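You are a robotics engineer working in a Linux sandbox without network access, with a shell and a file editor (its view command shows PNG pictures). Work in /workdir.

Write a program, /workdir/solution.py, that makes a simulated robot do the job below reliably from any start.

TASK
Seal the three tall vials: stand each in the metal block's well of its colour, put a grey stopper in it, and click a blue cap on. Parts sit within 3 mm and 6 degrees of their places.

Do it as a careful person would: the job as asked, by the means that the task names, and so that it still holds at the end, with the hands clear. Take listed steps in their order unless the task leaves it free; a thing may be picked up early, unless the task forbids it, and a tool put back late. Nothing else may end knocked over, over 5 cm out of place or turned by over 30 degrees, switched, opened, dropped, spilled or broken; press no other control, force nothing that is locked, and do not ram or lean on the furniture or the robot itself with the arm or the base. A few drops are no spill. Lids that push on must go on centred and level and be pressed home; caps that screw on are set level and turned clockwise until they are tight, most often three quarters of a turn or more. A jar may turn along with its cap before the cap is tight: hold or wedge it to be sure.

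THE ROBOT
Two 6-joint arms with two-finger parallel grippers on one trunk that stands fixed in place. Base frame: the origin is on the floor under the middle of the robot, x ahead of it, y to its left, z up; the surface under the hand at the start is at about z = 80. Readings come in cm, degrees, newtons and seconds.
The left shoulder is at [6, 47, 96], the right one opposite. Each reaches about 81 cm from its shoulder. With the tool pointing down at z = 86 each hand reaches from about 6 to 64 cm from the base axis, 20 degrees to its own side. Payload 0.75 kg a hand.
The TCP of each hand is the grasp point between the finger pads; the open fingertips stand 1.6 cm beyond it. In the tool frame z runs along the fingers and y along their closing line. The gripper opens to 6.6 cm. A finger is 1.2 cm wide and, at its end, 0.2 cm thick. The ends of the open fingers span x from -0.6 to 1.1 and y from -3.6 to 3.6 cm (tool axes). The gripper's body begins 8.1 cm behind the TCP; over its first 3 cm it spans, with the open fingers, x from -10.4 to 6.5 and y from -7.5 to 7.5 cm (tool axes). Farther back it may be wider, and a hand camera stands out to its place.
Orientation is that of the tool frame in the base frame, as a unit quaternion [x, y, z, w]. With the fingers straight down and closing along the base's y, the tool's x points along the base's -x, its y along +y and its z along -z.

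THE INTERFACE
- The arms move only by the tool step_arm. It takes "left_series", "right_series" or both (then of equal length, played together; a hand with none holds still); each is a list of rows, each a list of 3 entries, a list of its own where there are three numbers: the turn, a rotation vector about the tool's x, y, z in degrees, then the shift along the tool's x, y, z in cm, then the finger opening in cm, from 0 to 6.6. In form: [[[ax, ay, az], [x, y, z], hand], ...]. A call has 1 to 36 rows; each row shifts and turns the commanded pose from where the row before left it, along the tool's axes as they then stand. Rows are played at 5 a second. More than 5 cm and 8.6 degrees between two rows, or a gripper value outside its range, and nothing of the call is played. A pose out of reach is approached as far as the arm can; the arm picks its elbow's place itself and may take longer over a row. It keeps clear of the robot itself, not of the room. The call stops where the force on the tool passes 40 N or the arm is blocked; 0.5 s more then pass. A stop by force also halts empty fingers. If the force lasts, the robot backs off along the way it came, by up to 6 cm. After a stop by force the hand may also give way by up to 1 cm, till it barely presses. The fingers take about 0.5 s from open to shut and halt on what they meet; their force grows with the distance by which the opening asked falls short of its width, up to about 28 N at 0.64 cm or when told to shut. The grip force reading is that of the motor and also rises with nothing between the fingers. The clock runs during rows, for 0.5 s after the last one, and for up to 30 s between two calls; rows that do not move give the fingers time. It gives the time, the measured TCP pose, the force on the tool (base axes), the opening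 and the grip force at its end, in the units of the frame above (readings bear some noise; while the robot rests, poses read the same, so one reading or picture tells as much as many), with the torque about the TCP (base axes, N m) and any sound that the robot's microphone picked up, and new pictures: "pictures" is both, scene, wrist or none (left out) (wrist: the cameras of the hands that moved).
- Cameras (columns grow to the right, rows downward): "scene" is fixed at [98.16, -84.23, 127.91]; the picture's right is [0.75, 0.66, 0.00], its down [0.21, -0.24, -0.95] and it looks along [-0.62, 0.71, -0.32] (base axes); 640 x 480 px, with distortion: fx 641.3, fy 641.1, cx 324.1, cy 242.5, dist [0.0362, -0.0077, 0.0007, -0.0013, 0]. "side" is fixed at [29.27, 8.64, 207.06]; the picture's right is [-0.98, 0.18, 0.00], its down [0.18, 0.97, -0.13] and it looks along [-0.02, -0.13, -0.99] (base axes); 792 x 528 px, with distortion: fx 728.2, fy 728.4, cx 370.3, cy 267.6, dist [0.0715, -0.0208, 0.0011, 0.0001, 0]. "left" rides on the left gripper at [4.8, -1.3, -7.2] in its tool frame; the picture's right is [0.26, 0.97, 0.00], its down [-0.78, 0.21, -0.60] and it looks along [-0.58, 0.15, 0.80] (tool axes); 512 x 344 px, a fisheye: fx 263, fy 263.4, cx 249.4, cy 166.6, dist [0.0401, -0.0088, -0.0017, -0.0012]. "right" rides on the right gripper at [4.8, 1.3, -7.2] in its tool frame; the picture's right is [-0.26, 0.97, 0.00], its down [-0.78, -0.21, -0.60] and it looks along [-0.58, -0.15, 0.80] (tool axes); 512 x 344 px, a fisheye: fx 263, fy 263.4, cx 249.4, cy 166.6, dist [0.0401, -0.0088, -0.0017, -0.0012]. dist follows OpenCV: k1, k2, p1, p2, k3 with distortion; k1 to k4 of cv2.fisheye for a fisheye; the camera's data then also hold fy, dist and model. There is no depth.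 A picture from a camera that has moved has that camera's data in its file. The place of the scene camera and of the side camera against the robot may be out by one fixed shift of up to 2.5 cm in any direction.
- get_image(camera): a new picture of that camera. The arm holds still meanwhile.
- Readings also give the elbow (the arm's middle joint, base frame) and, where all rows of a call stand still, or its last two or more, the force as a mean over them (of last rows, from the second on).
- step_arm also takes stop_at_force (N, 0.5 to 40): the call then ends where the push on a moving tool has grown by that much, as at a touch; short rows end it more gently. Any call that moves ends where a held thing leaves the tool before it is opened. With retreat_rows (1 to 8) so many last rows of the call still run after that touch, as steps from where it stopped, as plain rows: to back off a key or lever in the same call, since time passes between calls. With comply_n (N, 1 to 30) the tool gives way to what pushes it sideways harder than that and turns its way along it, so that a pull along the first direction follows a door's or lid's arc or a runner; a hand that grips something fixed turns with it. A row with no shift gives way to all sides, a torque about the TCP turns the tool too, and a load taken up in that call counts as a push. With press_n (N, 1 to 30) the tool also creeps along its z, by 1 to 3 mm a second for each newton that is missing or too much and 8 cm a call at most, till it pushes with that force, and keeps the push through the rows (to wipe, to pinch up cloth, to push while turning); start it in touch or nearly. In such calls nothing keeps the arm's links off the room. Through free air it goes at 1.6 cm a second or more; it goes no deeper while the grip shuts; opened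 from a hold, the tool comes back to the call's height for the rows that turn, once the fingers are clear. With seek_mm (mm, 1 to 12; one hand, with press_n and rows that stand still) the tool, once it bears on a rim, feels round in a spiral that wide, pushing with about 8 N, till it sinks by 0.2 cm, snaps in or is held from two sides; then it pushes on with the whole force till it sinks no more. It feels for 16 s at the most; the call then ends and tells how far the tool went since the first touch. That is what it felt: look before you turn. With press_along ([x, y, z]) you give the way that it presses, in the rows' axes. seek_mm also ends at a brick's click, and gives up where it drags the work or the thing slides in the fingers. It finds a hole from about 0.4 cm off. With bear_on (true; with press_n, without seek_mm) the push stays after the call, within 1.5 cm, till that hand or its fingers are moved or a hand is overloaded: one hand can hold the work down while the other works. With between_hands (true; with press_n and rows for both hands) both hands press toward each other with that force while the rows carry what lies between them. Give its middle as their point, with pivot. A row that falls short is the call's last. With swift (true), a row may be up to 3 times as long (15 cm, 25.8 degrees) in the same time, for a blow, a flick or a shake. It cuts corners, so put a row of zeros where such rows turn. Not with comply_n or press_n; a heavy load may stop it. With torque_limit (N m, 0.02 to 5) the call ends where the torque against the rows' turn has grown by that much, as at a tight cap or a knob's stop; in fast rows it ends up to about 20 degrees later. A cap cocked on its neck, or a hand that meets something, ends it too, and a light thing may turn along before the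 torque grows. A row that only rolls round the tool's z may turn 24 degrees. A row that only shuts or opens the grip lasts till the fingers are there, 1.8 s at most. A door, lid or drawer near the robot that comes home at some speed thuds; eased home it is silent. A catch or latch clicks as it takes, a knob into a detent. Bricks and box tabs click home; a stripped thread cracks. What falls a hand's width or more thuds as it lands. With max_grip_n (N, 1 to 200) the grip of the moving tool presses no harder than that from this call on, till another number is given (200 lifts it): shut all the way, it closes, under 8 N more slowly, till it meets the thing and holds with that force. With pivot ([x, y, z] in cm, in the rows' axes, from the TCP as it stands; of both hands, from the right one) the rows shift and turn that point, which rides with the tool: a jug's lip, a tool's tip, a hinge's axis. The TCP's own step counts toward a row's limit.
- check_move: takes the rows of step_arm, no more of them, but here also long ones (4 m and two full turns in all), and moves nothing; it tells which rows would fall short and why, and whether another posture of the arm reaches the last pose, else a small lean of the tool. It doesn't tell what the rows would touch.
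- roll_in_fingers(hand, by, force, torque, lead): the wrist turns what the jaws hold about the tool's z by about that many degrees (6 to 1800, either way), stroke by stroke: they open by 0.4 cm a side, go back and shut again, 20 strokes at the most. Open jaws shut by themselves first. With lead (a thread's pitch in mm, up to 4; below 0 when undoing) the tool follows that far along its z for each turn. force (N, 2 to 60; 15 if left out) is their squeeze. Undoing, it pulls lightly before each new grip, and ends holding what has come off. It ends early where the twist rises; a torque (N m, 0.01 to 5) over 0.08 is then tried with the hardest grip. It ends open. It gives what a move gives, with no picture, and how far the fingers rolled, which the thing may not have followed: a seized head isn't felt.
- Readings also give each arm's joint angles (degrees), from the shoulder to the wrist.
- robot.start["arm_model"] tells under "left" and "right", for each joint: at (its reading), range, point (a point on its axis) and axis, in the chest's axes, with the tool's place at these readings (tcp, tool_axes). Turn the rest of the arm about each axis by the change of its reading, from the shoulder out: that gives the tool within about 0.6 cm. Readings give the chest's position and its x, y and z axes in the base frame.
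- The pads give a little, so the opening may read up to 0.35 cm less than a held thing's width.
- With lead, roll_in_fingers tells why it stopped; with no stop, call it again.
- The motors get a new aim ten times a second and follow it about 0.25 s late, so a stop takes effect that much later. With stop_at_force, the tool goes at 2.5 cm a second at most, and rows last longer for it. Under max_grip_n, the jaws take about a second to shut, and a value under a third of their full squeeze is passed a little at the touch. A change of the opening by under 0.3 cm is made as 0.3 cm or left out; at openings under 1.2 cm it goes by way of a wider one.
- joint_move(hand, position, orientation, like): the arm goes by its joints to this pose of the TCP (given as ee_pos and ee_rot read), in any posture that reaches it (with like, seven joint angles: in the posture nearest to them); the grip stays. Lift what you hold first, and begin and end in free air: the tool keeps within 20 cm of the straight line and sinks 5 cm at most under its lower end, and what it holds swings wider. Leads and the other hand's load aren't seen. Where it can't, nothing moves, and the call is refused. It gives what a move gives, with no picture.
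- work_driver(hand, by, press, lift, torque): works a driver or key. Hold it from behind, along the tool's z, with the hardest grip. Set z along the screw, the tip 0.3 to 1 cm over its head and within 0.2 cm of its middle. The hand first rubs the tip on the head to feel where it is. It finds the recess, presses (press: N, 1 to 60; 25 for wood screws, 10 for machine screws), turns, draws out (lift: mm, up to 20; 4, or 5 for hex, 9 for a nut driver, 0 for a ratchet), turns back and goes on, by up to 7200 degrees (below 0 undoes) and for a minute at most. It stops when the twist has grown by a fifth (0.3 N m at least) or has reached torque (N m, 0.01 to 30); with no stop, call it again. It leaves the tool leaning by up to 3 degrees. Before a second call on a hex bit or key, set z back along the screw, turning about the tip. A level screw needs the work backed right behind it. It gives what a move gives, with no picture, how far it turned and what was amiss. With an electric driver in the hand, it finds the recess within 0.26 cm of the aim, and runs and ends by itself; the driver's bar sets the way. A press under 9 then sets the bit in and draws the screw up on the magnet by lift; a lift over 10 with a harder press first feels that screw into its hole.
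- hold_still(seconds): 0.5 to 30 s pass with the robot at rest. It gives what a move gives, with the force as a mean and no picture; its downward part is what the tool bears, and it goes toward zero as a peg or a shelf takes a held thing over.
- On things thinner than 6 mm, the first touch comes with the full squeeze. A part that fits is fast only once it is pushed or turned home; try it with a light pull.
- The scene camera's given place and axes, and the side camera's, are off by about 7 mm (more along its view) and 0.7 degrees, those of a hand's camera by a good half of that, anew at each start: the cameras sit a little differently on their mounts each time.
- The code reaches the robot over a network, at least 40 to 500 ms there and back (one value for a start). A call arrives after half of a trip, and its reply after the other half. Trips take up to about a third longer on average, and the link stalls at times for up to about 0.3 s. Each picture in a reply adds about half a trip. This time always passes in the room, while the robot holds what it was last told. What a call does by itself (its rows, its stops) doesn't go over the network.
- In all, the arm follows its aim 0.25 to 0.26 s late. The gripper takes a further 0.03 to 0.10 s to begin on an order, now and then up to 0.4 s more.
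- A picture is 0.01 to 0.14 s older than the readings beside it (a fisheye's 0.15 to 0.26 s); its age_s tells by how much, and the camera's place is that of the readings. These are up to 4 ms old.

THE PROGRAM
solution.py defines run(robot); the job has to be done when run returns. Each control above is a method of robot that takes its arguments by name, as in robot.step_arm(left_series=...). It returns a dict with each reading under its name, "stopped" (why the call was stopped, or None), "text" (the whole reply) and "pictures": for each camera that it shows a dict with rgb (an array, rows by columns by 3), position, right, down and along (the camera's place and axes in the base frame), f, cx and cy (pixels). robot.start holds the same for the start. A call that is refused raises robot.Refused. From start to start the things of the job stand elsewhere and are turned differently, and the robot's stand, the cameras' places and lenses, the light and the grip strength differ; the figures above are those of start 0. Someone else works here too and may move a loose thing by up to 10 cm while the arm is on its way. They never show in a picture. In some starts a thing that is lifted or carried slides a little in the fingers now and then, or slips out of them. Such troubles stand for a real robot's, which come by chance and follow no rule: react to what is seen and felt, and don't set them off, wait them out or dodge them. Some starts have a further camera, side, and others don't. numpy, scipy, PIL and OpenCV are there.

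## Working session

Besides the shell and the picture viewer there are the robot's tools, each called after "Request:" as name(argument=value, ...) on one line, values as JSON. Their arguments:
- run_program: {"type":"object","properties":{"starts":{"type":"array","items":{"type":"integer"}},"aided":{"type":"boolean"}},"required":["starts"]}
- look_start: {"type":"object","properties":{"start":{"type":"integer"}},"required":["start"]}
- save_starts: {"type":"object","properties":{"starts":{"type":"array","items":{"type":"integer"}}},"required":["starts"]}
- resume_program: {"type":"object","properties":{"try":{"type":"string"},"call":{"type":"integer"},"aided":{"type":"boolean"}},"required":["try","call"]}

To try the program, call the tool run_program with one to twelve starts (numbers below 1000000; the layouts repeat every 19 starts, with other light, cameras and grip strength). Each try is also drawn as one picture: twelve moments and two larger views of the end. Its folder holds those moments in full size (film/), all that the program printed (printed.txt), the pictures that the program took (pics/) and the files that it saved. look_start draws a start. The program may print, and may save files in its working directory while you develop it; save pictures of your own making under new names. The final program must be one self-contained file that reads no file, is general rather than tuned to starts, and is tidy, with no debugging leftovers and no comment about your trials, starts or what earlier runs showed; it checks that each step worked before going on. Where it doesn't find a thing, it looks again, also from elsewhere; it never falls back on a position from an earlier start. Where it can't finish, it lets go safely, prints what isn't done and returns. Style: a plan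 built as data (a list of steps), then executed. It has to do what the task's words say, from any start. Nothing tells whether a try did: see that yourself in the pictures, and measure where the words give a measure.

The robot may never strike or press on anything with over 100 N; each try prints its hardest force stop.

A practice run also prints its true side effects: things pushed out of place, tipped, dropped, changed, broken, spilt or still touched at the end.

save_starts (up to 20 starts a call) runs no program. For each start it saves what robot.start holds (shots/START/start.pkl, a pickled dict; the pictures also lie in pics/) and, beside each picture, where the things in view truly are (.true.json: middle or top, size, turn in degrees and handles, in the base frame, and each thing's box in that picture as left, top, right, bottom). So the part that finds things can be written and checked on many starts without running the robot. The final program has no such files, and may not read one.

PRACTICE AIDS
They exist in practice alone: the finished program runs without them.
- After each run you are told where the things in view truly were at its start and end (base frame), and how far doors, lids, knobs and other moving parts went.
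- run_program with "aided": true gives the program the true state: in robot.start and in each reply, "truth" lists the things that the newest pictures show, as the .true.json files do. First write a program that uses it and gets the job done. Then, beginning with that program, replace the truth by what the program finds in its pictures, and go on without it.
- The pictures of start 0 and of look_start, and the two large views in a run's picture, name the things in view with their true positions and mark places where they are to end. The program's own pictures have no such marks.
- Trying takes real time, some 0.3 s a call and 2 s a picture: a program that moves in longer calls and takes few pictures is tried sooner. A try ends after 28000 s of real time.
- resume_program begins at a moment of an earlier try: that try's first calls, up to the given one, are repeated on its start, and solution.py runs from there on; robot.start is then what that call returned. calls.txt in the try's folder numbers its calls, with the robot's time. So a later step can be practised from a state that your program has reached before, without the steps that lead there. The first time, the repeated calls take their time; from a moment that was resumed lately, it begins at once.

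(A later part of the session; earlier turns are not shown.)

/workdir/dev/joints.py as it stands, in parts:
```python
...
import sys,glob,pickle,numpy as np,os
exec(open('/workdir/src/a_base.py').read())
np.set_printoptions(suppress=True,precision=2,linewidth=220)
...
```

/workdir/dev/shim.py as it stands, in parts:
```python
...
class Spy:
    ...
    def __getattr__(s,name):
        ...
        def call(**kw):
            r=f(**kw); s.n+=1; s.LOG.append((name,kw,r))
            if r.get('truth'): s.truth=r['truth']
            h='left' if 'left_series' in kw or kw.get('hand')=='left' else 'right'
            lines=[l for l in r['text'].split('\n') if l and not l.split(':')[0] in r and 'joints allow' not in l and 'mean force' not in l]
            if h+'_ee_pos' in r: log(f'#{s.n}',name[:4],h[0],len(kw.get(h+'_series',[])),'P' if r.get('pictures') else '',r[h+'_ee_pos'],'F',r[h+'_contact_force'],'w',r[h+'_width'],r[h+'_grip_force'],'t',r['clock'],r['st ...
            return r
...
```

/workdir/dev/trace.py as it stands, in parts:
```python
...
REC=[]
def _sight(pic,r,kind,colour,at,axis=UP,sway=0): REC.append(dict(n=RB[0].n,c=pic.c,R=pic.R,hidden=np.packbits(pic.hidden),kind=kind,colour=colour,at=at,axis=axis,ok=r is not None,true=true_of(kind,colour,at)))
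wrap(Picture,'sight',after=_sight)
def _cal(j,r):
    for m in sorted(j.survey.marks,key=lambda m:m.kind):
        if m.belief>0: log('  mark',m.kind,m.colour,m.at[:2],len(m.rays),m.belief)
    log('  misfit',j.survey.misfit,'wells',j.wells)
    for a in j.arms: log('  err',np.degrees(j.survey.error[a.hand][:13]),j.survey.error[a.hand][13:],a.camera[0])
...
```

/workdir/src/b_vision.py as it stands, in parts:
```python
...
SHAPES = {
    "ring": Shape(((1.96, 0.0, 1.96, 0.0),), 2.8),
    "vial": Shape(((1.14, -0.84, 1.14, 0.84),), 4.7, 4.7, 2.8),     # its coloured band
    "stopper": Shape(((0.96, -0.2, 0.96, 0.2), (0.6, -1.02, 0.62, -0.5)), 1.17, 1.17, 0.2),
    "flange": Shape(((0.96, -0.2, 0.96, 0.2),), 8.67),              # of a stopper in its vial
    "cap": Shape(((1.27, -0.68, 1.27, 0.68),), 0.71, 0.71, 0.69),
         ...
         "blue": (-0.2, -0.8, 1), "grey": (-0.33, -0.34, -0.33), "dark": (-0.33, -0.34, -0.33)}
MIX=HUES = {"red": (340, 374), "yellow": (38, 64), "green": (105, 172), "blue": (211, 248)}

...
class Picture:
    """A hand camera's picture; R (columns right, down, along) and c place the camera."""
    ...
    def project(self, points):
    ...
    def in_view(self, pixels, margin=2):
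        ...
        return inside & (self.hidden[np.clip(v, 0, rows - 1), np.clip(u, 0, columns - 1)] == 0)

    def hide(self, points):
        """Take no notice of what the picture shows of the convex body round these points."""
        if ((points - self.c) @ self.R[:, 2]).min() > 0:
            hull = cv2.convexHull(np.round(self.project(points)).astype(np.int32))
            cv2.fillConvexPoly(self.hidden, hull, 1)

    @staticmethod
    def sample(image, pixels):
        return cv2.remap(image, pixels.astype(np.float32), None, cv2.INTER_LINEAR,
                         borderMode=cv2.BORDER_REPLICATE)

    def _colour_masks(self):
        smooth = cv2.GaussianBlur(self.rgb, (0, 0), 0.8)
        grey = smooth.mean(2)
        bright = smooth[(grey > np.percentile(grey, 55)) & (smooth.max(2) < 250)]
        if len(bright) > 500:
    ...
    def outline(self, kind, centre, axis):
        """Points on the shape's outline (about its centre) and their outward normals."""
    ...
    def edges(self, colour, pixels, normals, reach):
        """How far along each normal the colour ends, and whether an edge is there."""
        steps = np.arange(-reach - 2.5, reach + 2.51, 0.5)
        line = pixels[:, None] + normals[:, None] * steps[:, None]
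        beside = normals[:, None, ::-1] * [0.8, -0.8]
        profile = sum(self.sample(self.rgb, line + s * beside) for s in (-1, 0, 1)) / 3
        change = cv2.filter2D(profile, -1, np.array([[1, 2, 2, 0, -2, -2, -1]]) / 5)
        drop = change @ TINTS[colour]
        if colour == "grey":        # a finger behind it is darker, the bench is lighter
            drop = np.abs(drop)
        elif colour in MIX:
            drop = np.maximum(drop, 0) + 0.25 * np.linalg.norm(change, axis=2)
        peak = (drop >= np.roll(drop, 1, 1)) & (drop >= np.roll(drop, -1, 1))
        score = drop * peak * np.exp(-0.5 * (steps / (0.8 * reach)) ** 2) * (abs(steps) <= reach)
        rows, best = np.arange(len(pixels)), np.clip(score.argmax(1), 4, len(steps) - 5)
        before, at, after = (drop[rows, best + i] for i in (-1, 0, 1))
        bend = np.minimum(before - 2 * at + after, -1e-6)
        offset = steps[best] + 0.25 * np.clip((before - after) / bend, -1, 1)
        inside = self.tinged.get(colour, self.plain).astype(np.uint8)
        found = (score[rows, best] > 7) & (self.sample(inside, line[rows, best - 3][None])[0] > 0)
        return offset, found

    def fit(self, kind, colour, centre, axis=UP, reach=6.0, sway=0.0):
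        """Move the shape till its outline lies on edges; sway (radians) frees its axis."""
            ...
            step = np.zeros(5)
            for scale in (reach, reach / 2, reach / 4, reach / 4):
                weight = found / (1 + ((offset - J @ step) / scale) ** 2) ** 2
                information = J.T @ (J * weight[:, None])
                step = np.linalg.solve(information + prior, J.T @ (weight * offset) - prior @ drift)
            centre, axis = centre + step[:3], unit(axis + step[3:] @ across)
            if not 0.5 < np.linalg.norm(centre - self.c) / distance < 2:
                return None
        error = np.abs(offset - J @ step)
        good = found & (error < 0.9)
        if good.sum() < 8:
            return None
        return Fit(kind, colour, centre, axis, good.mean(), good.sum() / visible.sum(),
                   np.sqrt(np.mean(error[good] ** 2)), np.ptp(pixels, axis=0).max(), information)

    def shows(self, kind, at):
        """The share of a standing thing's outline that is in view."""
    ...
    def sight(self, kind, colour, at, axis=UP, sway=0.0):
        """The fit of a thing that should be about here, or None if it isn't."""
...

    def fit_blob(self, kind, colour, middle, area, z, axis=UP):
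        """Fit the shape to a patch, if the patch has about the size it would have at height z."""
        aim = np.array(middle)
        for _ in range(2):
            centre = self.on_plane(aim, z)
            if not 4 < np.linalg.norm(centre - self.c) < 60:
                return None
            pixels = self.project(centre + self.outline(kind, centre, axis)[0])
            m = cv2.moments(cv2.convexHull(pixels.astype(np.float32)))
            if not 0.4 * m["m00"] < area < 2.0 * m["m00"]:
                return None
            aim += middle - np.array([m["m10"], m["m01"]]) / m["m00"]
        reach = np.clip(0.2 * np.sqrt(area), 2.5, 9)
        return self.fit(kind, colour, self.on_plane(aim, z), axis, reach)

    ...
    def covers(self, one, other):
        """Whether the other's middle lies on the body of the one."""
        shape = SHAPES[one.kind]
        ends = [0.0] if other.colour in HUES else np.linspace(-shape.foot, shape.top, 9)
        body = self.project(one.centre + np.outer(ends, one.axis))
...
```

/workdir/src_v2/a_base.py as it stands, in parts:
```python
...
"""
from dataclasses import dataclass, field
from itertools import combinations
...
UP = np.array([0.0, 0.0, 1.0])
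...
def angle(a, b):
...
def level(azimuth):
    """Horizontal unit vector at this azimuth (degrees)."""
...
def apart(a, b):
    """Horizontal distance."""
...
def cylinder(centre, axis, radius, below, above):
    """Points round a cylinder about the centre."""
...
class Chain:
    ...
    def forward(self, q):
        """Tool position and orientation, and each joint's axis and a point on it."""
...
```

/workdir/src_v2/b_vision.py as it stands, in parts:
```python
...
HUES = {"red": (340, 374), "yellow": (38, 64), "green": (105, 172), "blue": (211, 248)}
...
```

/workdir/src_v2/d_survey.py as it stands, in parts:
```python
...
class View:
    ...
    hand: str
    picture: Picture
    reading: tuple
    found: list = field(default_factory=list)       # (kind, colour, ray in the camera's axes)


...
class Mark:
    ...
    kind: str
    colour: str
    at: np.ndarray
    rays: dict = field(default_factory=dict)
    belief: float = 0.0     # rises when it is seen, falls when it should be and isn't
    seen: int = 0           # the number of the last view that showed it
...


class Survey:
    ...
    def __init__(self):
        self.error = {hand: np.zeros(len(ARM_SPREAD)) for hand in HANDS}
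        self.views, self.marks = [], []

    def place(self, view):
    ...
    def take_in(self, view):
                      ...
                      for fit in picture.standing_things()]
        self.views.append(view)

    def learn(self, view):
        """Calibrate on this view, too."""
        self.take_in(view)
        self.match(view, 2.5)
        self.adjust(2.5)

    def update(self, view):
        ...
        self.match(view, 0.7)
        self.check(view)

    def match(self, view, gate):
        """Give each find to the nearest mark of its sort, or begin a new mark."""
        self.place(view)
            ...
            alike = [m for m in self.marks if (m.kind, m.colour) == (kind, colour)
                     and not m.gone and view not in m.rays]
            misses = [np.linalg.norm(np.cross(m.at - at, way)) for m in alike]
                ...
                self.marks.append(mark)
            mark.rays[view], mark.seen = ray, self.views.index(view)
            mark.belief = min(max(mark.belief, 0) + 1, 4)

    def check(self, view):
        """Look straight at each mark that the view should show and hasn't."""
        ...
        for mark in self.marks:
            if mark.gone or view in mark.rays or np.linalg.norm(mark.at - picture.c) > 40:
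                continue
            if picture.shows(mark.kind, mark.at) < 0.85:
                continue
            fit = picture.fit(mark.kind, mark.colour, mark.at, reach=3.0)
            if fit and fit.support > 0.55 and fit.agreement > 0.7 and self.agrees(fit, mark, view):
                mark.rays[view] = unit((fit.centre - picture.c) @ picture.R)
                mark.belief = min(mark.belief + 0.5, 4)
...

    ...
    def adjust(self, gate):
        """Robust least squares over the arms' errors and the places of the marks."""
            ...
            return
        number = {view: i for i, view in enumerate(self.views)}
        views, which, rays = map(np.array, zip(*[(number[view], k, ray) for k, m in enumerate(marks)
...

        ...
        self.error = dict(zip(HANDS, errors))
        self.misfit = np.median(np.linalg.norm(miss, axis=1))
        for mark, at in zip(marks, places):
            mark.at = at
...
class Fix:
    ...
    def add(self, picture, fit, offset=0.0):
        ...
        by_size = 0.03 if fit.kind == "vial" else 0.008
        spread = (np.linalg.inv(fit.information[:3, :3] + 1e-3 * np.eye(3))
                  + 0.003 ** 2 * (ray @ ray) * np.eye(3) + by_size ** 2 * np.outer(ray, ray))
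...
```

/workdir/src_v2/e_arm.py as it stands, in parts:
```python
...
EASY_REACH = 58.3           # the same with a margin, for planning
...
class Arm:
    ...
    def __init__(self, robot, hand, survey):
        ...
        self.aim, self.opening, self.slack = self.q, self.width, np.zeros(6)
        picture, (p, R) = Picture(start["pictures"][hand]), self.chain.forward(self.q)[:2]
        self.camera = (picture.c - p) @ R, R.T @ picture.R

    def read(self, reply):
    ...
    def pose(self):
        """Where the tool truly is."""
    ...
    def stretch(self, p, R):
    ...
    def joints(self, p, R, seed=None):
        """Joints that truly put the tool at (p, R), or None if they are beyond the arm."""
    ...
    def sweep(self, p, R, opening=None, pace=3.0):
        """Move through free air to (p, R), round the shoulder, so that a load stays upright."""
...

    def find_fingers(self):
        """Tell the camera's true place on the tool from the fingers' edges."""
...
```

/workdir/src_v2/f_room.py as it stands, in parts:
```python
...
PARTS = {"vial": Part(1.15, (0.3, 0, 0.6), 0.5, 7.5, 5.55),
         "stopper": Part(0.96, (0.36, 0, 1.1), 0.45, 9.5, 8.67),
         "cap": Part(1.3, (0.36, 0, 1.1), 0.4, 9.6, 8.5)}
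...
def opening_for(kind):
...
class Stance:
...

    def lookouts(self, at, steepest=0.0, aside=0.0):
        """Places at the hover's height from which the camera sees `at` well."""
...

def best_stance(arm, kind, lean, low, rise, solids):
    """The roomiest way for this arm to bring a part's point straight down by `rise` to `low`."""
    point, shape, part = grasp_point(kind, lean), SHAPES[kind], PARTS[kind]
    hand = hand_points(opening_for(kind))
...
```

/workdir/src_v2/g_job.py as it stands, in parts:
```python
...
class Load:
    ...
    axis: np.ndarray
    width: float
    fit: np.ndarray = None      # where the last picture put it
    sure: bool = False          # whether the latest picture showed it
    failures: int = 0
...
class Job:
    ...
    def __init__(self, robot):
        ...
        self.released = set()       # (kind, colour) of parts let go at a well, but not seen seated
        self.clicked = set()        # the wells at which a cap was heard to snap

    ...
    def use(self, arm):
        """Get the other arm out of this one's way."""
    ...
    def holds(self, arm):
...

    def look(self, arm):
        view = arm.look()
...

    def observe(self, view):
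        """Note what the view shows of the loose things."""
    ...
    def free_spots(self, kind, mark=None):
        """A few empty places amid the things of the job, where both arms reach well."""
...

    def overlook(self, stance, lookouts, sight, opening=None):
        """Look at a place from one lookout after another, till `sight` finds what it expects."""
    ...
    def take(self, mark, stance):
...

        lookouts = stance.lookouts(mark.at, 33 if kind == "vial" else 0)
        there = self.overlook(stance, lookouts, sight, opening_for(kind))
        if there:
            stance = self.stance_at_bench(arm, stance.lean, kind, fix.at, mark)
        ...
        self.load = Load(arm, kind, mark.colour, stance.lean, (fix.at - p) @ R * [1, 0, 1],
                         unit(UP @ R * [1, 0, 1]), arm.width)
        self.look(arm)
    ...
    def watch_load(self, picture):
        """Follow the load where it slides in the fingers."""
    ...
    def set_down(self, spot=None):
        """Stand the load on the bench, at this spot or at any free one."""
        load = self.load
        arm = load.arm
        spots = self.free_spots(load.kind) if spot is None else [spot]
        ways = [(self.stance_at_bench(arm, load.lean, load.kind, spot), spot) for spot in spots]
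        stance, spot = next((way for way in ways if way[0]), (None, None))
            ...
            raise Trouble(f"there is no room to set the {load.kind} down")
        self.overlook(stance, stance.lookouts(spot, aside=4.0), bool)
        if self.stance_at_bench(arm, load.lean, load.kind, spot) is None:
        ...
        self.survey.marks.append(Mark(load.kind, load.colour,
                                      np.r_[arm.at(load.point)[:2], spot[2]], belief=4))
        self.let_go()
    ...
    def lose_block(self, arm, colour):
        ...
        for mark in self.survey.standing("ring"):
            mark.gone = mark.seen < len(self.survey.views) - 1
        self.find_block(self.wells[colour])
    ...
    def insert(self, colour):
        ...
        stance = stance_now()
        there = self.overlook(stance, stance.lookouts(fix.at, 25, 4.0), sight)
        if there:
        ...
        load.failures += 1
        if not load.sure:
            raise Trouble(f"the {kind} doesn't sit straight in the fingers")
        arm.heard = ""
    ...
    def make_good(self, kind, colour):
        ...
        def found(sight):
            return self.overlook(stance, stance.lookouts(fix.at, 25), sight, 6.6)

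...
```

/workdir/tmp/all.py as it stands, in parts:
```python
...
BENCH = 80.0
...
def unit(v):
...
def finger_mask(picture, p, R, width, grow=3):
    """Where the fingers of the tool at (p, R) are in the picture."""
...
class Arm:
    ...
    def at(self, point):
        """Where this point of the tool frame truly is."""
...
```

```bash
cd /workdir && python3 - <<'E'
def edit(p,*pairs):
    s=open(p).read()
    for a,b in pairs:
        if isinstance(a,tuple): a=s[s.index(a[0]):s.index(a[1],s.index(a[0])) if a[1] else None]
        assert s.count(a)==1,(p,a,s.count(a))
        s=s.replace(a,b)
    open(p,'w').write(s)
open('dev/ed.py','w').write('''def edit(p,*pairs):
    p='/workdir/src/'+p; s=open(p).read()
    for a,b in pairs:
        if isinstance(a,tuple): a=s[s.index(a[0]):s.index(a[1],s.index(a[0])) if a[1] else None]
        assert s.count(a)==1,(p,a,s.count(a))
        s=s.replace(a,b)
    open(p,'w').write(s)
''')
edit('src/b_vision.py',('MIX=HUES','HUES'),('colour in MIX','colour in HUES'))
edit('src/a_base.py',('from dataclasses','from copy import copy\nfrom dataclasses'))
edit('src/d_survey.py',
('''    found: list = field(default_factory=list)       # (kind, colour, ray in the camera's axes)
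''','''    number: int = 0
    found: list = field(default_factory=list)       # (kind, colour, ray in the camera's axes)
'''),
('''    rays: dict = field(default_factory=dict)
''','''    rays: dict = field(default_factory=dict)        # by the view's number
'''),
('''        self.views, self.marks = [], []
''','''        self.views, self.marks, self.count = [], [], 0
'''),
('''        self.views.append(view)

''','''        view.number = self.count = self.count + 1

'''),
('''        self.take_in(view)
        self.match(view, 2.5)
''','''        self.take_in(view)
        self.views.append(view)
        self.match(view, 2.5)
'''),
('and view not in m.rays]','and view.number not in m.rays]'),
('mark.rays[view], mark.seen = ray, self.views.index(view)','mark.rays[view.number], mark.seen = ray, view.number'),
('''            if mark.gone or view in mark.rays or np.linalg.norm(mark.at - picture.c) > 40:
                continue
            if picture.shows(mark.kind, mark.at) < 0.85:
''','''            if mark.gone or view.number in mark.rays or np.linalg.norm(mark.at - picture.c) > 40:
                continue
            if picture.shows(mark.kind, mark.at) < 0.85:
'''),
('mark.rays[view] = unit','mark.rays[view.number] = unit'),
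('''            self.check(view)
        self.adjust(gate)
''','''            self.check(view)
        self.adjust(gate)
        self.views = []
'''),
(('        number = {view','        sides = '),'''        index = {view.number: i for i, view in enumerate(self.views)}
        views, which, rays = map(np.array, zip(*[(index[number], k, ray) for k, m in enumerate(marks)
                                                 for number, ray in m.rays.items()]))
'''),
('''        self.misfit = np.median(np.linalg.norm(miss, axis=1))
''',''),
)
edit('src/e_arm.py',
('''        picture, (p, R) = Picture(start["pictures"][hand]), self.chain.forward(self.q)[:2]
        self.camera = (picture.c - p) @ R, R.T @ picture.R
''','''        self.lens, (p, R) = Picture(start["pictures"][hand]), self.chain.forward(self.q)[:2]
        self.camera = (self.lens.c - p) @ R, R.T @ self.lens.R
'''),
('''    def find_fingers(self):''','''    def preview(self, R, opening):
        """A picture that tells only what the fingers would hide, with the TCP at the origin."""
        picture = copy(self.lens)
        picture.c, picture.R = R @ self.camera[0], R @ self.camera[1]
        picture.hidden = finger_mask(picture, np.zeros(3), R, opening)
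        return picture

    def find_fingers(self):'''))
edit('src/f_room.py',
(('    def lookouts(','\n\ndef best_stance'),'''    def lookouts(self, preview, body, steepest):
        """Up to three places near the hover from which the camera has the freest view of the
        body's points, looking no more steeply down than `steepest` degrees off the plumb."""
        clear = cv2.distanceTransform(np.pad(1 - preview.hidden, 1), cv2.DIST_L2, 3)

        def cost(place):
            free = preview.sample(clear, preview.project(body - place)[None] + 1).clip(max=15)
            ray = body.mean(0) - place - preview.c
            return (0.35 * np.linalg.norm(ray) + 0.2 * apart(place, self.hover) - free.mean()
                    + 0.5 * max(steepest - angle(ray, -UP), 0))

        ring = [self.hover + level(a) * r for r in (3, 5, 7, 9, 11) for a in range(0, 360, 15)]
        places = [x for x in ring if self.arm.stretch(x, self.R) <= EASY_REACH]
        used = []
        for place in sorted([self.hover] + places, key=cost):
            if (len(used) < 3 and all(apart(place, other) > 5 for other in used)
                    and self.arm.joints(place, self.R) is not None):
                used.append(place)
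                yield place
'''))
edit('src/g_job.py',
(('    def look(self, arm):','    def observe'),'''    def hide_load(self, arm, picture, p, R):
        if self.holds(arm):
            load, shape = self.load, SHAPES[self.load.kind]
            picture.hide(cylinder(p + R @ load.point, R @ load.axis,
                                  PARTS[load.kind].radius + 0.1, shape.foot, shape.top))

    def look(self, arm):
        view = arm.look()
        if self.holds(arm):
            self.watch_load(view.picture)
        self.hide_load(arm, view.picture, *arm.pose())
        return view

'''),
(('    def overlook(','    @staticmethod\n    def close_in'),'''    def overlook(self, stance, body, sight, opening=None, steepest=25):
        """Look at a body from one lookout after another, till `sight` finds what it expects."""
        arm = stance.arm
        self.use(arm)
        preview = arm.preview(stance.R, opening or arm.width)
        self.hide_load(arm, preview, np.zeros(3), stance.R)
        for lookout in stance.lookouts(preview, body, steepest):
            arm.sweep(lookout, stance.R, opening)
            view = self.look(arm)
            self.observe(view)
            if sight(view):
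                return True
        return False

'''),
('''        lookouts = stance.lookouts(mark.at, 33 if kind == "vial" else 0)
        there = self.overlook(stance, lookouts, sight, opening_for(kind))
''','''        there = self.overlook(stance, cylinder(mark.at, UP, 1.5, 1.0, 1.0), sight,
                              opening_for(kind), 33 if kind == "vial" else 12)
'''),
('stance.lookouts(spot, aside=4.0), bool','cylinder(spot, UP, 3.0, SHAPES[load.kind].foot, 0), bool'),
('stance.lookouts(fix.at, 25, 4.0), sight','cylinder(fix.at, UP, 2, 0, 6 * (kind != "vial")), sight'),
('stance.lookouts(fix.at, 25), sight','cylinder(fix.at, UP, 2, 0, 6), sight'),
('mark.seen < len(self.survey.views) - 1','mark.seen < self.survey.count'),
)
s=open('dev/trace.py').read().replace("'  misfit',j.survey.misfit,'wells'","'  wells'"); open('dev/trace.py','w').write(s)
s=open('dev/shim.py').read().replace("s.LOG.append((name,kw,r))","s.LOG.append((name,kw,r))"); open('dev/shim.py','w').write(s)
E
grep -n "sway" src/*.py; sed -n 1,40p dev/plan_test.py
```

```text
src/b_vision.py:190:    def fit(self, kind, colour, centre, axis=UP, reach=6.0, sway=0.0):
src/b_vision.py:191:        """Move the shape till its outline lies on edges; sway (radians) frees its axis."""
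src/b_vision.py:197:        prior[3:, 3:] = np.eye(2) / max(sway, 1e-4) ** 2
src/b_vision.py:236:    def sight(self, kind, colour, at, axis=UP, sway=0.0):
src/b_vision.py:242:            fit = self.fit(kind, colour, at, axis, reach, sway)
from common import *
from layouts import layout
import time
def fake(s):
    class Rb: start=pickle.load(open(f'/workdir/shots/{s}/start.pkl','rb'))
    job=Job(Rb)
    for t in layout(s):
        if 'yaw' not in t: continue
        c=np.array(t['centre']);u=level(t['yaw']);n=t['name'];L=[]
        if n=='sealing block': L+=[('ring',k,c+u*s) for s,k in zip((-5.6,0,5.6),COLOURS)]
        if n=='snap cap': L.append(('cap','blue',c))
        if n=='rubber stopper': L.append(('stopper','grey',c))
        if 'headspace' in n: L.append(('vial',dict(wood='red',cork='green',resin='yellow')[n.split()[0]],c))
        if 'holder' in n: L+=[('large hole' if 'vial' in n else 'small hole','dark',c+u*s) for s in(-5.6,0,5.6)]
        for k,col,x in L: job.survey.marks.append(Mark(k,col,np.r_[x[:2],BENCH+SHAPES[k].height],{1:1,2:2,3:3},4))
    job.wells=job.survey.wells(); return job
if __name__=='__main__':
  for s in map(int,sys.argv[1:]):
    job=fake(s); t=time.time(); out=[]
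    order=sorted(COLOURS,key=lambda c:-min(apart(job.wells[c],a.chain.shoulder) for a in job.arms))
    for kind in PARTS:
        for c in order:
            while 1:
                try: m,st,spot=job.choose(kind,c)
                except Trouble as e: out.append('FAIL '+kind+c); break
                m.gone=True
                if spot is None:
                    w=job.stance_at_well(st.arm,st.lean,kind,c); out.append(f'{kind[0]}{c[0]}:{st.arm.hand[0]}{st.lean}({st.cost:.1f}+{w.cost:.1f})'); job.filled[c].append(kind); break
                out.append(f'{kind[0]}{c[0]}:{st.arm.hand[0]}{st.lean}->{spot[:2]}'); job.survey.marks.append(Mark(kind,m.colour,spot,belief=4))
    print(s,*out,'%.0fs'%(time.time()-t))
```

```bash
cd /workdir/dev && python3 - <<'E'
from ed import edit
edit('b_vision.py',
(('    def fit(self, kind','        error = np.abs(offset - J @ step)'),'''    def fit(self, kind, colour, first, axis=UP, reach=6.0):
        """Move the shape from its first place till its outline lies on edges."""
        centre, ray, distance = first, unit(first - self.c), np.linalg.norm(first - self.c)
        prior = np.eye(3) * 1e-2 + np.outer(ray, ray) / (0.06 * distance) ** 2
        for reach in (reach, reach, max(2.0, reach / 2), 2.0, 2.0):
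            points, normals = self.outline(kind, centre, axis)
            pixels = self.project(centre + points)
            visible = self.in_view(pixels)
            offset, found = self.edges(colour, pixels, normals, reach)
            found &= visible
            if found.sum() < 8:
                return None
            J = np.column_stack([((self.project(centre + points + 1e-3 * way) - pixels)
                                  * normals).sum(1) * 1e3 for way in np.eye(3)])
            step = np.zeros(3)
            for scale in (reach, reach / 2, reach / 4, reach / 4):
                weight = found / (1 + ((offset - J @ step) / scale) ** 2) ** 2
                information = J.T @ (J * weight[:, None])
                step = np.linalg.solve(information + prior,
                                       J.T @ (weight * offset) - prior @ (centre - first))
            centre = centre + step
            if not 0.5 < np.linalg.norm(centre - self.c) / distance < 2:
                return None
'''),
('axis=UP, sway=0.0):','axis=UP):'),('reach, sway)','reach)'))
edit('d_survey.py',('fit.information[:3, :3]','fit.information'))
edit('g_job.py',
('''    width: float
    fit:''','''    width: float
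    origin: np.ndarray          # where it stood on the bench
    fit:'''),
('unit(UP @ R * [1, 0, 1]), arm.width)','unit(UP @ R * [1, 0, 1]), arm.width, fix.at)'),
('''        self.clicked = set() ''','''        self.doubted = set()        # and of those that were set down to be gripped afresh
        self.clicked = set() '''),
('''        if not load.sure:
''','''        if not load.sure and (kind, colour) not in self.doubted:
            self.doubted.add((kind, colour))
            load.failures += 2
'''),
("doesn't sit straight in the fingers","isn't seen to sit straight in the fingers"),
('''at this spot or at any free one."""''','''at this spot, else where it came from or at any free one."""'''),
('''        spots = self.free_spots(load.kind) if spot is None else [spot]
''','''        spots = [load.origin] + self.free_spots(load.kind) if spot is None else [spot]
'''),
('np.r_[arm.at(load.point)[:2], spot[2]], belief=4))','np.r_[arm.at(load.point)[:2], BENCH + SHAPES[load.kind].height],\n                                      belief=4))'),
)
E
sed -i 's/def _sight(pic,r,kind,colour,at,axis=UP,sway=0)/def _sight(pic,r,kind,colour,at,axis=UP)/' trace.py; cd ..; dev/mk.sh dev/trace.py
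```

```text
1622 solution.py
```

Request:
run_program(starts=[30,33,35,36,39,40], aided=true)

```text
start 30: the program ran to its end; ended at 662 s after 415 calls; force stops 0; side effects: none; picture: runs/021_start30/film.png
truly, at the start (base frame, cm): sealing block middle [46.2, 16.4, 81.4], turned 99.0 degrees; wood headspace vial middle [26.0, 28.5, 83.7], turned -86.0 degrees; rubber stopper middle [33.4, 8.2, 80.7], turned -93.0 degrees; cork headspace vial middle [33.7, -3.6, 83.7], turned -168.0 degrees; rubber stopper middle [34.3, 15.5, 80.7], turned -8.0 degrees; resin headspace vial middle [43.7, 35.3, 83.7], turned 175.0 degrees; rubber stopper middle [33.7, -14.4, 80.7], turned 55.0 degrees; snap cap middle [41.4, 3.6, 80.7], turned 121.0 degrees; snap cap middle [28.2, -4.0, 80.7], turned -39.0 degrees; snap cap middle [46.4, -7.2, 80.7], turned -154.0 degrees; vial holder middle [36.5, 30.0, 80.8], turned -90.0 degrees; stopper holder middle [40.0, -8.0, 80.4], turned -90.0 degrees; bowl of water middle [60.0, 35.0, 82.5], turned -90.0 degrees; bench cloth middle [60.8, -15.2, 80.1], its own corners [[50.5, -5.2, 80.1], [50.6, -24.9, 80.1], [70.4, -24.9, 80.1], [70.3, -5.1, 80.1]], 100% lying open
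truly, at the end (base frame, cm): sealing block middle [46.2, 16.4, 81.4], turned 99.0 degrees; wood headspace vial middle [47.0, 10.9, 84.6], turned -89.0 degrees; rubber stopper middle [46.2, 16.3, 88.2], turned -85.0 degrees; cork headspace vial middle [46.2, 16.4, 84.6], turned -144.0 degrees; rubber stopper middle [47.0, 10.9, 88.2], turned -21.0 degrees; resin headspace vial middle [45.4, 21.8, 84.6], turned 146.0 degrees; rubber stopper middle [45.4, 21.8, 88.2], turned 98.0 degrees; snap cap middle [46.2, 16.4, 88.5], turned -176.0 degrees; snap cap middle [47.0, 10.9, 88.5], turned -24.0 degrees; snap cap middle [45.4, 21.8, 88.5], turned -144.0 degrees; vial holder middle [36.5, 30.0, 80.8], turned -90.0 degrees
truly, parts that move: balance power key slides from 0 (shut) to 2 (open) mm: -0 at the start, -0 to -0 on the way, -0 at the end; tare key slides from 0 (shut) to 2 (open) mm: -0 at the start, -0 to -0 on the way, -0 at the end

start 33: the program ran to its end; ended at 702 s after 450 calls; force stops 0; side effects: none; picture: runs/021_start33/film.png
truly, at the start (base frame, cm): sealing block middle [48.9, -0.9, 81.4], turned -102.0 degrees; wood headspace vial middle [48.1, 19.1, 83.7], turned -32.0 degrees; rubber stopper middle [29.5, 1.9, 80.7], turned -127.0 degrees; cork headspace vial middle [34.1, 4.3, 83.7], turned 124.0 degrees; rubber stopper middle [25.6, -16.4, 80.7], turned -50.0 degrees; resin headspace vial middle [47.6, 29.8, 83.7], turned -133.0 degrees; rubber stopper middle [30.8, -11.0, 80.7], turned 43.0 degrees; snap cap middle [26.8, 8.0, 80.7], turned -102.0 degrees; snap cap middle [36.3, -5.4, 80.7], turned 175.0 degrees; snap cap middle [47.5, -23.9, 80.7], turned -15.0 degrees; stopper holder middle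 [40.0, -18.0, 80.4], turned -90.0 degrees; vial holder middle [36.5, 20.0, 80.8], turned -90.0 degrees; bench cloth middle [60.8, -25.2, 80.1], its own corners [[50.5, -15.2, 80.1], [50.6, -34.9, 80.1], [70.4, -34.9, 80.1], [70.3, -15.2, 80.1]], 100% lying open; bowl of water middle [60.0, 25.0, 82.5], turned -90.0 degrees
truly, at the end (base frame, cm): sealing block middle [48.9, -0.9, 81.4], turned -102.0 degrees; wood headspace vial middle [50.0, 4.5, 84.6], turned -53.0 degrees; rubber stopper middle [50.0, 4.5, 88.2], turned -120.0 degrees; cork headspace vial middle [48.9, -0.9, 84.6], turned 109.0 degrees; rubber stopper middle [47.7, -6.3, 88.2], turned -62.0 degrees; resin headspace vial middle [47.7, -6.3, 84.6], turned 173.0 degrees; rubber stopper middle [48.8, -0.9, 88.2], turned 45.0 degrees; snap cap middle [48.9, -0.9, 88.5], turned -114.0 degrees; snap cap middle [50.0, 4.5, 88.5], turned 171.0 degrees; snap cap middle [47.7, -6.3, 88.5], turned 0.0 degrees; vial holder middle [36.5, 20.0, 80.8], turned -90.0 degrees; stopper holder middle [40.0, -18.0, 80.4], turned -90.0 degrees
truly, parts that move: balance power key slides from 0 (shut) to 2 (open) mm: -0 at the start, -0 to -0 on the way, -0 at the end; tare key slides from 0 (shut) to 2 (open) mm: -0 at the start, -0 to -0 on the way, -0 at the end; right glass door slides from 0 (shut) to 150 (open) mm: 0 at the start, 0 to 0 on the way, 0 at the end

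start 35: the program ran to its end; ended at 622 s after 442 calls; force stops 0; side effects: none; picture: runs/021_start35/film.png
truly, at the start (base frame, cm): sealing block middle [58.1, 4.8, 81.4], turned -92.0 degrees; wood headspace vial middle [40.5, 18.4, 83.7], turned -178.0 degrees; rubber stopper middle [43.7, -9.9, 80.7], turned 109.0 degrees; cork headspace vial middle [39.0, 32.0, 83.7], turned -93.0 degrees; rubber stopper middle [43.3, 10.7, 80.7], turned -15.0 degrees; resin headspace vial middle [41.4, -1.5, 83.7], turned 173.0 degrees; rubber stopper middle [57.3, -10.8, 80.7], turned 131.0 degrees; snap cap middle [56.0, -18.8, 80.7], turned -146.0 degrees; snap cap middle [38.8, 7.0, 80.7], turned -11.0 degrees; snap cap middle [38.7, -12.7, 80.7], turned 119.0 degrees; stopper holder middle [50.0, -13.0, 80.4], turned -90.0 degrees; vial holder middle [46.5, 25.0, 80.8], turned -90.0 degrees
truly, at the end (base frame, cm): sealing block middle [58.1, 4.8, 81.4], turned -92.0 degrees; wood headspace vial middle [58.2, 10.4, 84.6], turned -170.0 degrees; rubber stopper middle [58.1, 4.8, 88.2], turned 107.0 degrees; cork headspace vial middle [58.1, 4.8, 84.6], turned -112.0 degrees; rubber stopper middle [58.2, 10.4, 88.2], turned 7.0 degrees; resin headspace vial middle [58.0, -0.6, 84.6], turned 158.0 degrees; rubber stopper middle [58.0, -0.7, 88.2], turned 132.0 degrees; snap cap middle [58.0, -0.6, 88.5], turned -124.0 degrees; snap cap middle [58.2, 10.4, 88.5], turned -4.0 degrees; snap cap middle [58.1, 4.8, 88.5], turned 122.0 degrees; vial holder middle [46.5, 25.0, 80.8], turned -90.0 degrees
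truly, parts that move: balance power key slides from 0 (shut) to 2 (open) mm: -0 at the start, -0 to -0 on the way, -0 at the end; tare key slides from 0 (shut) to 2 (open) mm: -0 at the start, -0 to -0 on the way, -0 at the end; second drawer slides from 0 (shut) to 445 (open) mm: 0 at the start, 0 to 0 on the way, 0 at the end

start 36: the program ran to its end; ended at 646 s after 448 calls; force stops 0; side effects: none; picture: runs/021_start36/film.png
truly, at the start (base frame, cm): sealing block middle [43.3, 3.2, 81.4], turned 177.0 degrees; wood headspace vial middle [26.7, -0.8, 83.7], turned 40.0 degrees; rubber stopper middle [39.9, -22.6, 80.7], turned 59.0 degrees; cork headspace vial middle [23.5, 23.4, 83.7], turned 54.0 degrees; rubber stopper middle [26.6, -7.0, 80.7], turned -75.0 degrees; resin headspace vial middle [26.3, 11.3, 83.7], turned 142.0 degrees; rubber stopper middle [41.4, -17.6, 80.7], turned -8.0 degrees; snap cap middle [36.6, 9.8, 80.7], turned 108.0 degrees; snap cap middle [29.0, -11.8, 80.7], turned -106.0 degrees; snap cap middle [26.1, -20.6, 80.7], turned -67.0 degrees; vial holder middle [31.5, 25.0, 80.8], turned -90.0 degrees; stopper holder middle [35.0, -13.0, 80.4], turned -90.0 degrees; bench cloth middle [55.8, -20.2, 80.1], its own corners [[45.5, -10.2, 80.1], [45.6, -29.9, 80.1], [65.4, -29.9, 80.1], [65.3, -10.2, 80.1]], 100% lying open; bowl of water middle [55.0, 30.0, 82.5], turned -90.0 degrees; sponge middle [69.7, -28.3, 81.6]
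truly, at the end (base frame, cm): sealing block middle [43.3, 3.2, 81.4], turned 177.0 degrees; wood headspace vial middle [48.8, 2.9, 84.6], turned 67.0 degrees; rubber stopper middle [37.9, 3.3, 88.2], turned 98.0 degrees; cork headspace vial middle [43.3, 3.2, 84.6], turned 69.0 degrees; rubber stopper middle [48.8, 2.9, 88.2], turned -35.0 degrees; resin headspace vial middle [37.9, 3.3, 84.6], turned 169.0 degrees; rubber stopper middle [43.3, 3.2, 88.2], turned -24.0 degrees; snap cap middle [43.3, 3.2, 88.5], turned 159.0 degrees; snap cap middle [48.8, 2.9, 88.5], turned -37.0 degrees; snap cap middle [37.9, 3.3, 88.5], turned -83.0 degrees; vial holder middle [31.5, 25.0, 80.8], turned -90.0 degrees
truly, parts that move: balance power key slides from 0 (shut) to 2 (open) mm: -0 at the start, -0 to -0 on the way, -0 at the end; tare key slides from 0 (shut) to 2 (open) mm: -0 at the start, -0 to -0 on the way, -0 at the end
the stopper isn't seen to sit in its place
the cap is no longer there

start 39: the program ran to its end; ended at 673 s after 404 calls; force stops 0; side effects: none; picture: runs/021_start39/film.png
truly, at the start (base frame, cm): sealing block middle [38.8, -2.2, 81.4], turned 16.0 degrees; wood headspace vial middle [34.5, 19.0, 83.7], turned -135.0 degrees; rubber stopper middle [44.4, 6.3, 80.7], turned 99.0 degrees; cork headspace vial middle [53.5, 17.5, 83.7], turned -123.0 degrees; rubber stopper middle [52.1, 11.9, 80.7], turned -36.0 degrees; resin headspace vial middle [32.0, 9.4, 83.7], turned -149.0 degrees; rubber stopper middle [35.8, -20.9, 80.7], turned -72.0 degrees; snap cap middle [52.3, -25.2, 80.7], turned -91.0 degrees; snap cap middle [51.7, -7.8, 80.7], turned 180.0 degrees; snap cap middle [51.8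, -15.6, 80.7], turned -145.0 degrees; vial holder middle [41.5, 20.0, 80.8], turned -90.0 degrees; stopper holder middle [45.0, -18.0, 80.4], turned -90.0 degrees; bowl of water middle [65.0, 25.0, 82.5], turned -90.0 degrees
truly, at the end (base frame, cm): sealing block middle [38.8, -2.2, 81.4], turned 16.0 degrees; wood headspace vial middle [33.6, -3.7, 84.6], turned -112.0 degrees; rubber stopper middle [44.1, -0.7, 88.2], turned 95.0 degrees; cork headspace vial middle [38.8, -2.3, 84.6], turned -117.0 degrees; rubber stopper middle [33.6, -3.7, 88.2], turned -36.0 degrees; resin headspace vial middle [44.2, -0.7, 84.6], turned -153.0 degrees; rubber stopper middle [38.8, -2.3, 88.2], turned -67.0 degrees; snap cap middle [33.6, -3.7, 88.5], turned -53.0 degrees; snap cap middle [44.2, -0.7, 88.5], turned 160.0 degrees; snap cap middle [38.8, -2.3, 88.5], turned -135.0 degrees; vial holder middle [41.5, 20.0, 80.8], turned -90.0 degrees
truly, parts that move: balance power key slides from 0 (shut) to 2 (open) mm: -0 at the start, -0 to -0 on the way, -0 at the end; tare key slides from 0 (shut) to 2 (open) mm: -0 at the start, -0 to -0 on the way, -0 at the end

start 40: the program ran to its end; ended at 600 s after 397 calls; force stops 0; side effects: none; picture: runs/021_start40/film.png
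truly, at the start (base frame, cm): sealing block middle [46.0, 19.2, 81.4], turned -97.0 degrees; wood headspace vial middle [30.2, 45.0, 83.7], turned 65.0 degrees; rubber stopper middle [47.1, -3.6, 80.7], turned 128.0 degrees; cork headspace vial middle [37.5, 18.4, 83.7], turned -61.0 degrees; rubber stopper middle [29.2, -5.5, 80.7], turned 99.0 degrees; resin headspace vial middle [43.9, 46.2, 83.7], turned -18.0 degrees; rubber stopper middle [33.4, -5.3, 80.7], turned 4.0 degrees; snap cap middle [29.3, 3.4, 80.7], turned -32.0 degrees; snap cap middle [36.7, 10.6, 80.7], turned 13.0 degrees; snap cap middle [27.6, 23.1, 80.7], turned 23.0 degrees; stopper holder middle [40.0, -3.0, 80.4], turned -90.0 degrees; vial holder middle [36.5, 35.0, 80.8], turned -90.0 degrees; bench cloth middle [60.8, -10.2, 80.1], its own corners [[50.5, -0.2, 80.1], [50.6, -19.9, 80.1], [70.4, -19.9, 80.1], [70.3, -0.2, 80.1]], 100% lying open
truly, at the end (base frame, cm): sealing block middle [46.0, 19.2, 81.4], turned -97.0 degrees; wood headspace vial middle [46.6, 24.6, 84.6], turned 3.0 degrees; rubber stopper middle [46.7, 24.6, 88.2], turned 125.0 degrees; cork headspace vial middle [46.0, 19.1, 84.6], turned -83.0 degrees; rubber stopper middle [46.0, 19.1, 88.2], turned 102.0 degrees; resin headspace vial middle [45.3, 13.6, 84.6], turned -54.0 degrees; rubber stopper middle [45.3, 13.6, 88.2], turned -36.0 degrees; snap cap middle [45.3, 13.6, 88.5], turned -30.0 degrees; snap cap middle [46.6, 24.6, 88.5], turned -38.0 degrees; snap cap middle [46.0, 19.1, 88.5], turned 7.0 degrees; vial holder middle [36.5, 35.0, 80.8], turned -90.0 degrees
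truly, parts that move: balance power key slides from 0 (shut) to 2 (open) mm: -0 at the start, -0 to -0 on the way, -0 at the end; tare key slides from 0 (shut) to 2 (open) mm: -0 at the start, -0 to -0 on the way, -0 at the end; right glass door slides from 0 (shut) to 150 (open) mm: 0 at the start, 0 to 0 on the way, 0 at the end
```

```bash
cd /workdir && python3 dev/sum.py 21; cat > dev/stats.py <<'E'
import sys,glob,re,numpy as np
np.set_printoptions(suppress=True,precision=3,linewidth=200)
vec=lambda s:np.array(re.findall(r'-?\d+\.?\d*',s)[:3],float)
R={}; low={}
for d in sorted(sum([glob.glob(f'/workdir/runs/{int(a):03d}_*') for a in sys.argv[1:]],[])):
    T=open(d+'/log.txt').read().split('\n'); le=fe=None; cur=None; looks=None
    for l in T:
        if l.startswith('#'): n=l.split()[0]
        if l.startswith('  load') and 'at-true (' in l: le=vec(l.split('at-true')[1])
        if l.startswith('  fix') and 'fix-true (' in l and l.split()[1] in('ring','vial'): fe=vec(l.split('fix-true')[1])
        if l.startswith('= feel_in'): cur=dict(kind=l.split()[2],err=le-fe,tries=0,d=d[-11:],n=n,miss=[]); R.setdefault(cur['kind'],[]).append(cur)
        if cur and l.startswith('  settled'): cur['tries']+=1; cur['miss'].append(np.hypot(*vec(l)[:2]))
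        if l.startswith('= let_go') or 'TROUBLE' in l: cur=None
for k,v in R.items():
    e=np.array([x['err'] for x in v]); h=np.hypot(e[:,0],e[:,1])
    print(k,len(v),'err mean',e.mean(0),'rms %.3f max %.2f'%(np.sqrt((h**2).mean()),h.max()),'settle rms %.3f'%np.sqrt(np.mean([x['miss'][0]**2 for x in v])),'tries',np.bincount([x['tries'] for x in v]))
    for x in v:
        if x['tries']>1 or np.hypot(*x['err'][:2])>.25: print('   ',x['d'],x['n'],x['tries'],x['err'])
E
python3 dev/stats.py 19 20 21; python3 dev/ctx.py 21:36 "TROUBLE the stop" 12 0
```

```text
021_start30 snaps 3 | 
021_start33 snaps 3 | handover
021_start35 snaps 3 | #195 slide stopper [ 0.09  0.   -0.18]
021_start36 snaps 3 | #73 slide vial [0.07 0.   0.21] | #244 slide stopper [-0.1   0.    0.15] | #248 the stopper isn't seen to sit in its place | #311 the cap is no longer there
021_start39 snaps 3 | 
021_start40 snaps 3 | #76 slide vial [0.   0.   0.29]
vial 76 err mean [ 0.067 -0.002 -0.054] rms 0.124 max 0.24 settle rms 0.065 tries [ 0 75  1]
    020_start35 #123 2 [-0.01 -0.04 -0.01]
stopper 73 err mean [ 0.048 -0.021 -0.137] rms 0.118 max 0.36 settle rms 0.057 tries [ 0 71  0  2]
    020_start35 #211 3 [-0.26 -0.25  0.06]
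    021_start35 #237 3 [-0.02  0.17  0.1 ]
cap 68 err mean [ 0.017  0.004 -0.062] rms 0.074 max 0.16 settle rms 0.068 tries [ 0 64  2  2]
    019_start20 #357 3 [-0.01  0.05  0.02]
    021_start30 #302 2 [ 0.03 -0.04 -0.06]
    021_start30 #385 3 [-0.06 -0.02  0.01]
    021_start36 #333 2 [-0.04  0.    0.05]
-- 021_start36
#242 r 2 [42.89, 2.99, 90.2] F [7.6, 11.5, 6.2] w 1.71 33.3 d[0. 0.03 0.19]
#243 r 2 [42.91, 3.03, 90.2] F [7.1, 10.3, 7.2] w 1.71 32.7 d[0.03 0.05 0.21]
lowered [0.04 0.09 0.41] 7.2
#244 r 2 P [42.91, 3.02, 90.2] F [5.8, 8.7, 6.9] w 1.71 32.9
load stopper [0.28 0. 1.39] seen [0.28 -0. 1.39] at [43.22 3.16 88.7] axis [-0.02 0.01 1.] w 1.71 at-true (([-0.08, -0.04, -0.17]), 1)
fix ring [43.06 3.01 82.91] fit-fix [-0.01 0. -0.02] 0.61 0.83 0.28 fix-true (([-0.24, -0.19, 0.11]), 0)
fix vial [43.05 3.02 82.93] fit-fix [-0. 0.05 0.04] 0.66 0.66 0.41 fix-true (([-0.25, -0.18, 0.13]), 0)
= let_go at [43.22 3.16 88.7]
#245 r 3 [42.91, 2.96, 90.2] F [-0.5, -2.5, 0.4] w 3.42 0.1
#246 r 3 [42.65, 2.75, 90.86] F [-6.4, -11.5, -2.6] w 3.42 0.1 d[-0.26 -0.24 -0.55]
#247 r 3 [42.74, 2.96, 92.94] F [-8.6, -13.4, -1.8] w 3.42 0.1 d[0.03 0.04 0.43]
#248 r 2 P [42.73, 2.97, 92.97] F [-7.3, -13.9, -1.5] w 3.42 0.1
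!!! TROUBLE the stopper isn't seen to sit in its place
```

```bash
cd /workdir/dev && python3 zoomfit.py stopper 20:35 201 206 209 211 20:37 266 269 21:35 195 237 21:36 244 20:31 270 20:32 242 20:34 274 2>&1 | tail -14
```

```text
Traceback (most recent call last):
  File "/workdir/dev/zoomfit.py", line 7, in <module>
    s=[s for s in S if s['n']==int(a) and s['kind']==kind][0]
      ~~~~~~~~~~~~~~~~~~~~~~~~~~~~~~~~~~~~~~~~~~~~~~~~~~~~^^^
IndexError: list index out of range
```

View /workdir/tmp/a.png

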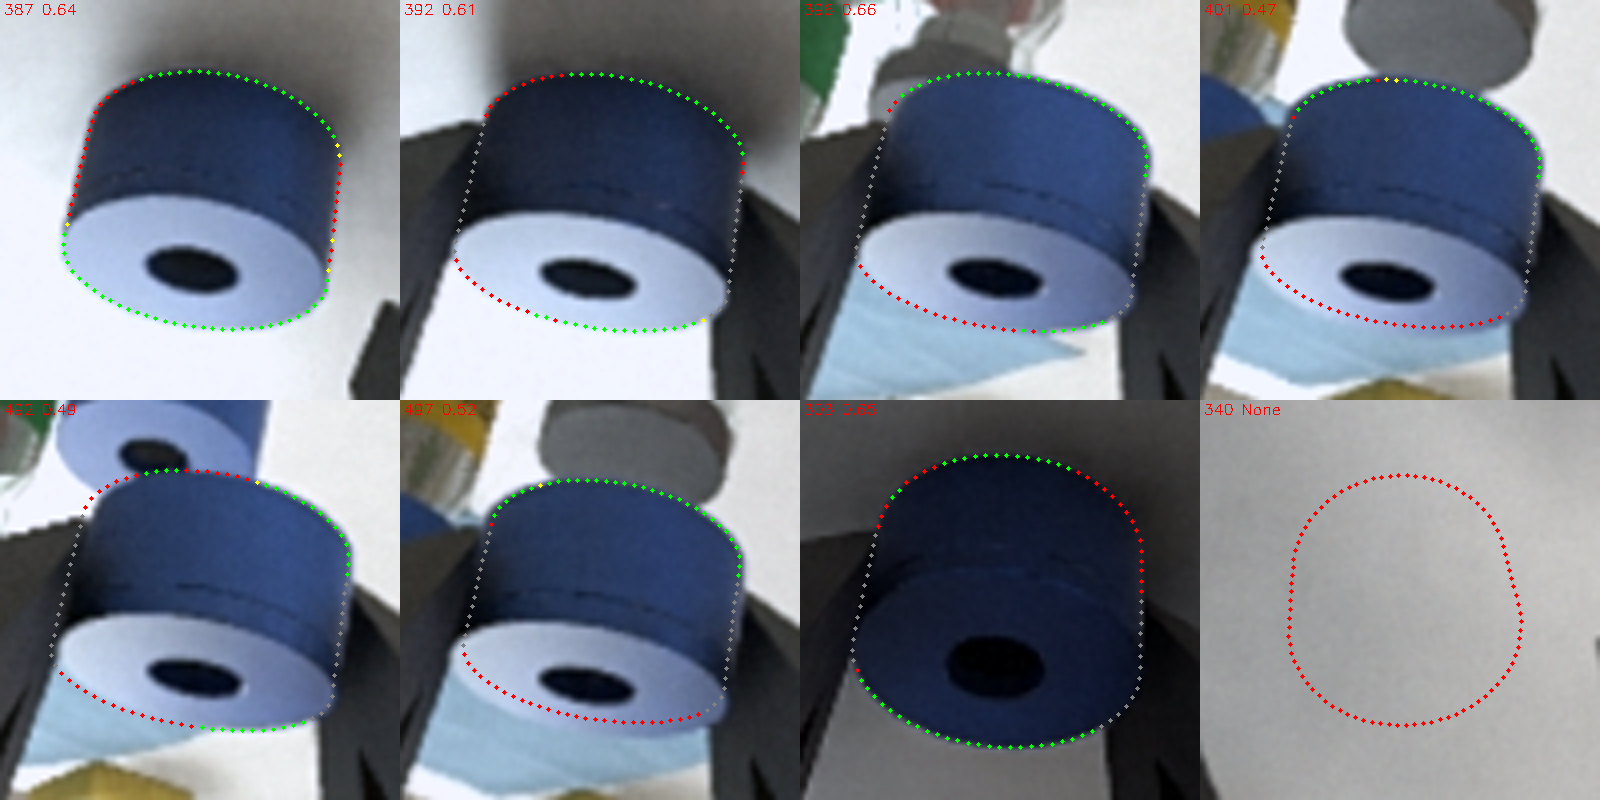

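```bash
cd /workdir/dev && sed -i "s/    s=\[s for s in S if s\['n'\]==int(a) and s\['kind'\]==kind\]\[0\]/    s=min((s for s in S if s['kind']==kind),key=lambda s:abs(s['n']-int(a))); a=s['n']/" zoomfit.py && python3 zoomfit.py stopper 20:35 201 206 209 211 20:37 266 269 21:35 195 237 21:36 244 20:31 270 20:32 242 20:34 274 2>&1 | tail -14
```

```text
202 [ 0.62  0.32 -0.32]
206 [-0.5  -0.32  0.4 ]
209 [-0.24 -0.08  0.08]
211 [-0.01 -0.01  0.01]
266 [-0.14 -0.02  0.15]
269 [ 0.2   0.03 -0.19]
195 [-0.17 -0.08  0.08]
237 [-0.03  0.07  0.04]
244 [ 0.14  0.07 -0.09]
270 [ 0.04 -0.05 -0.24]
242 [-0.1   0.08  0.13]
274 [-0.13  0.09  0.15]
```

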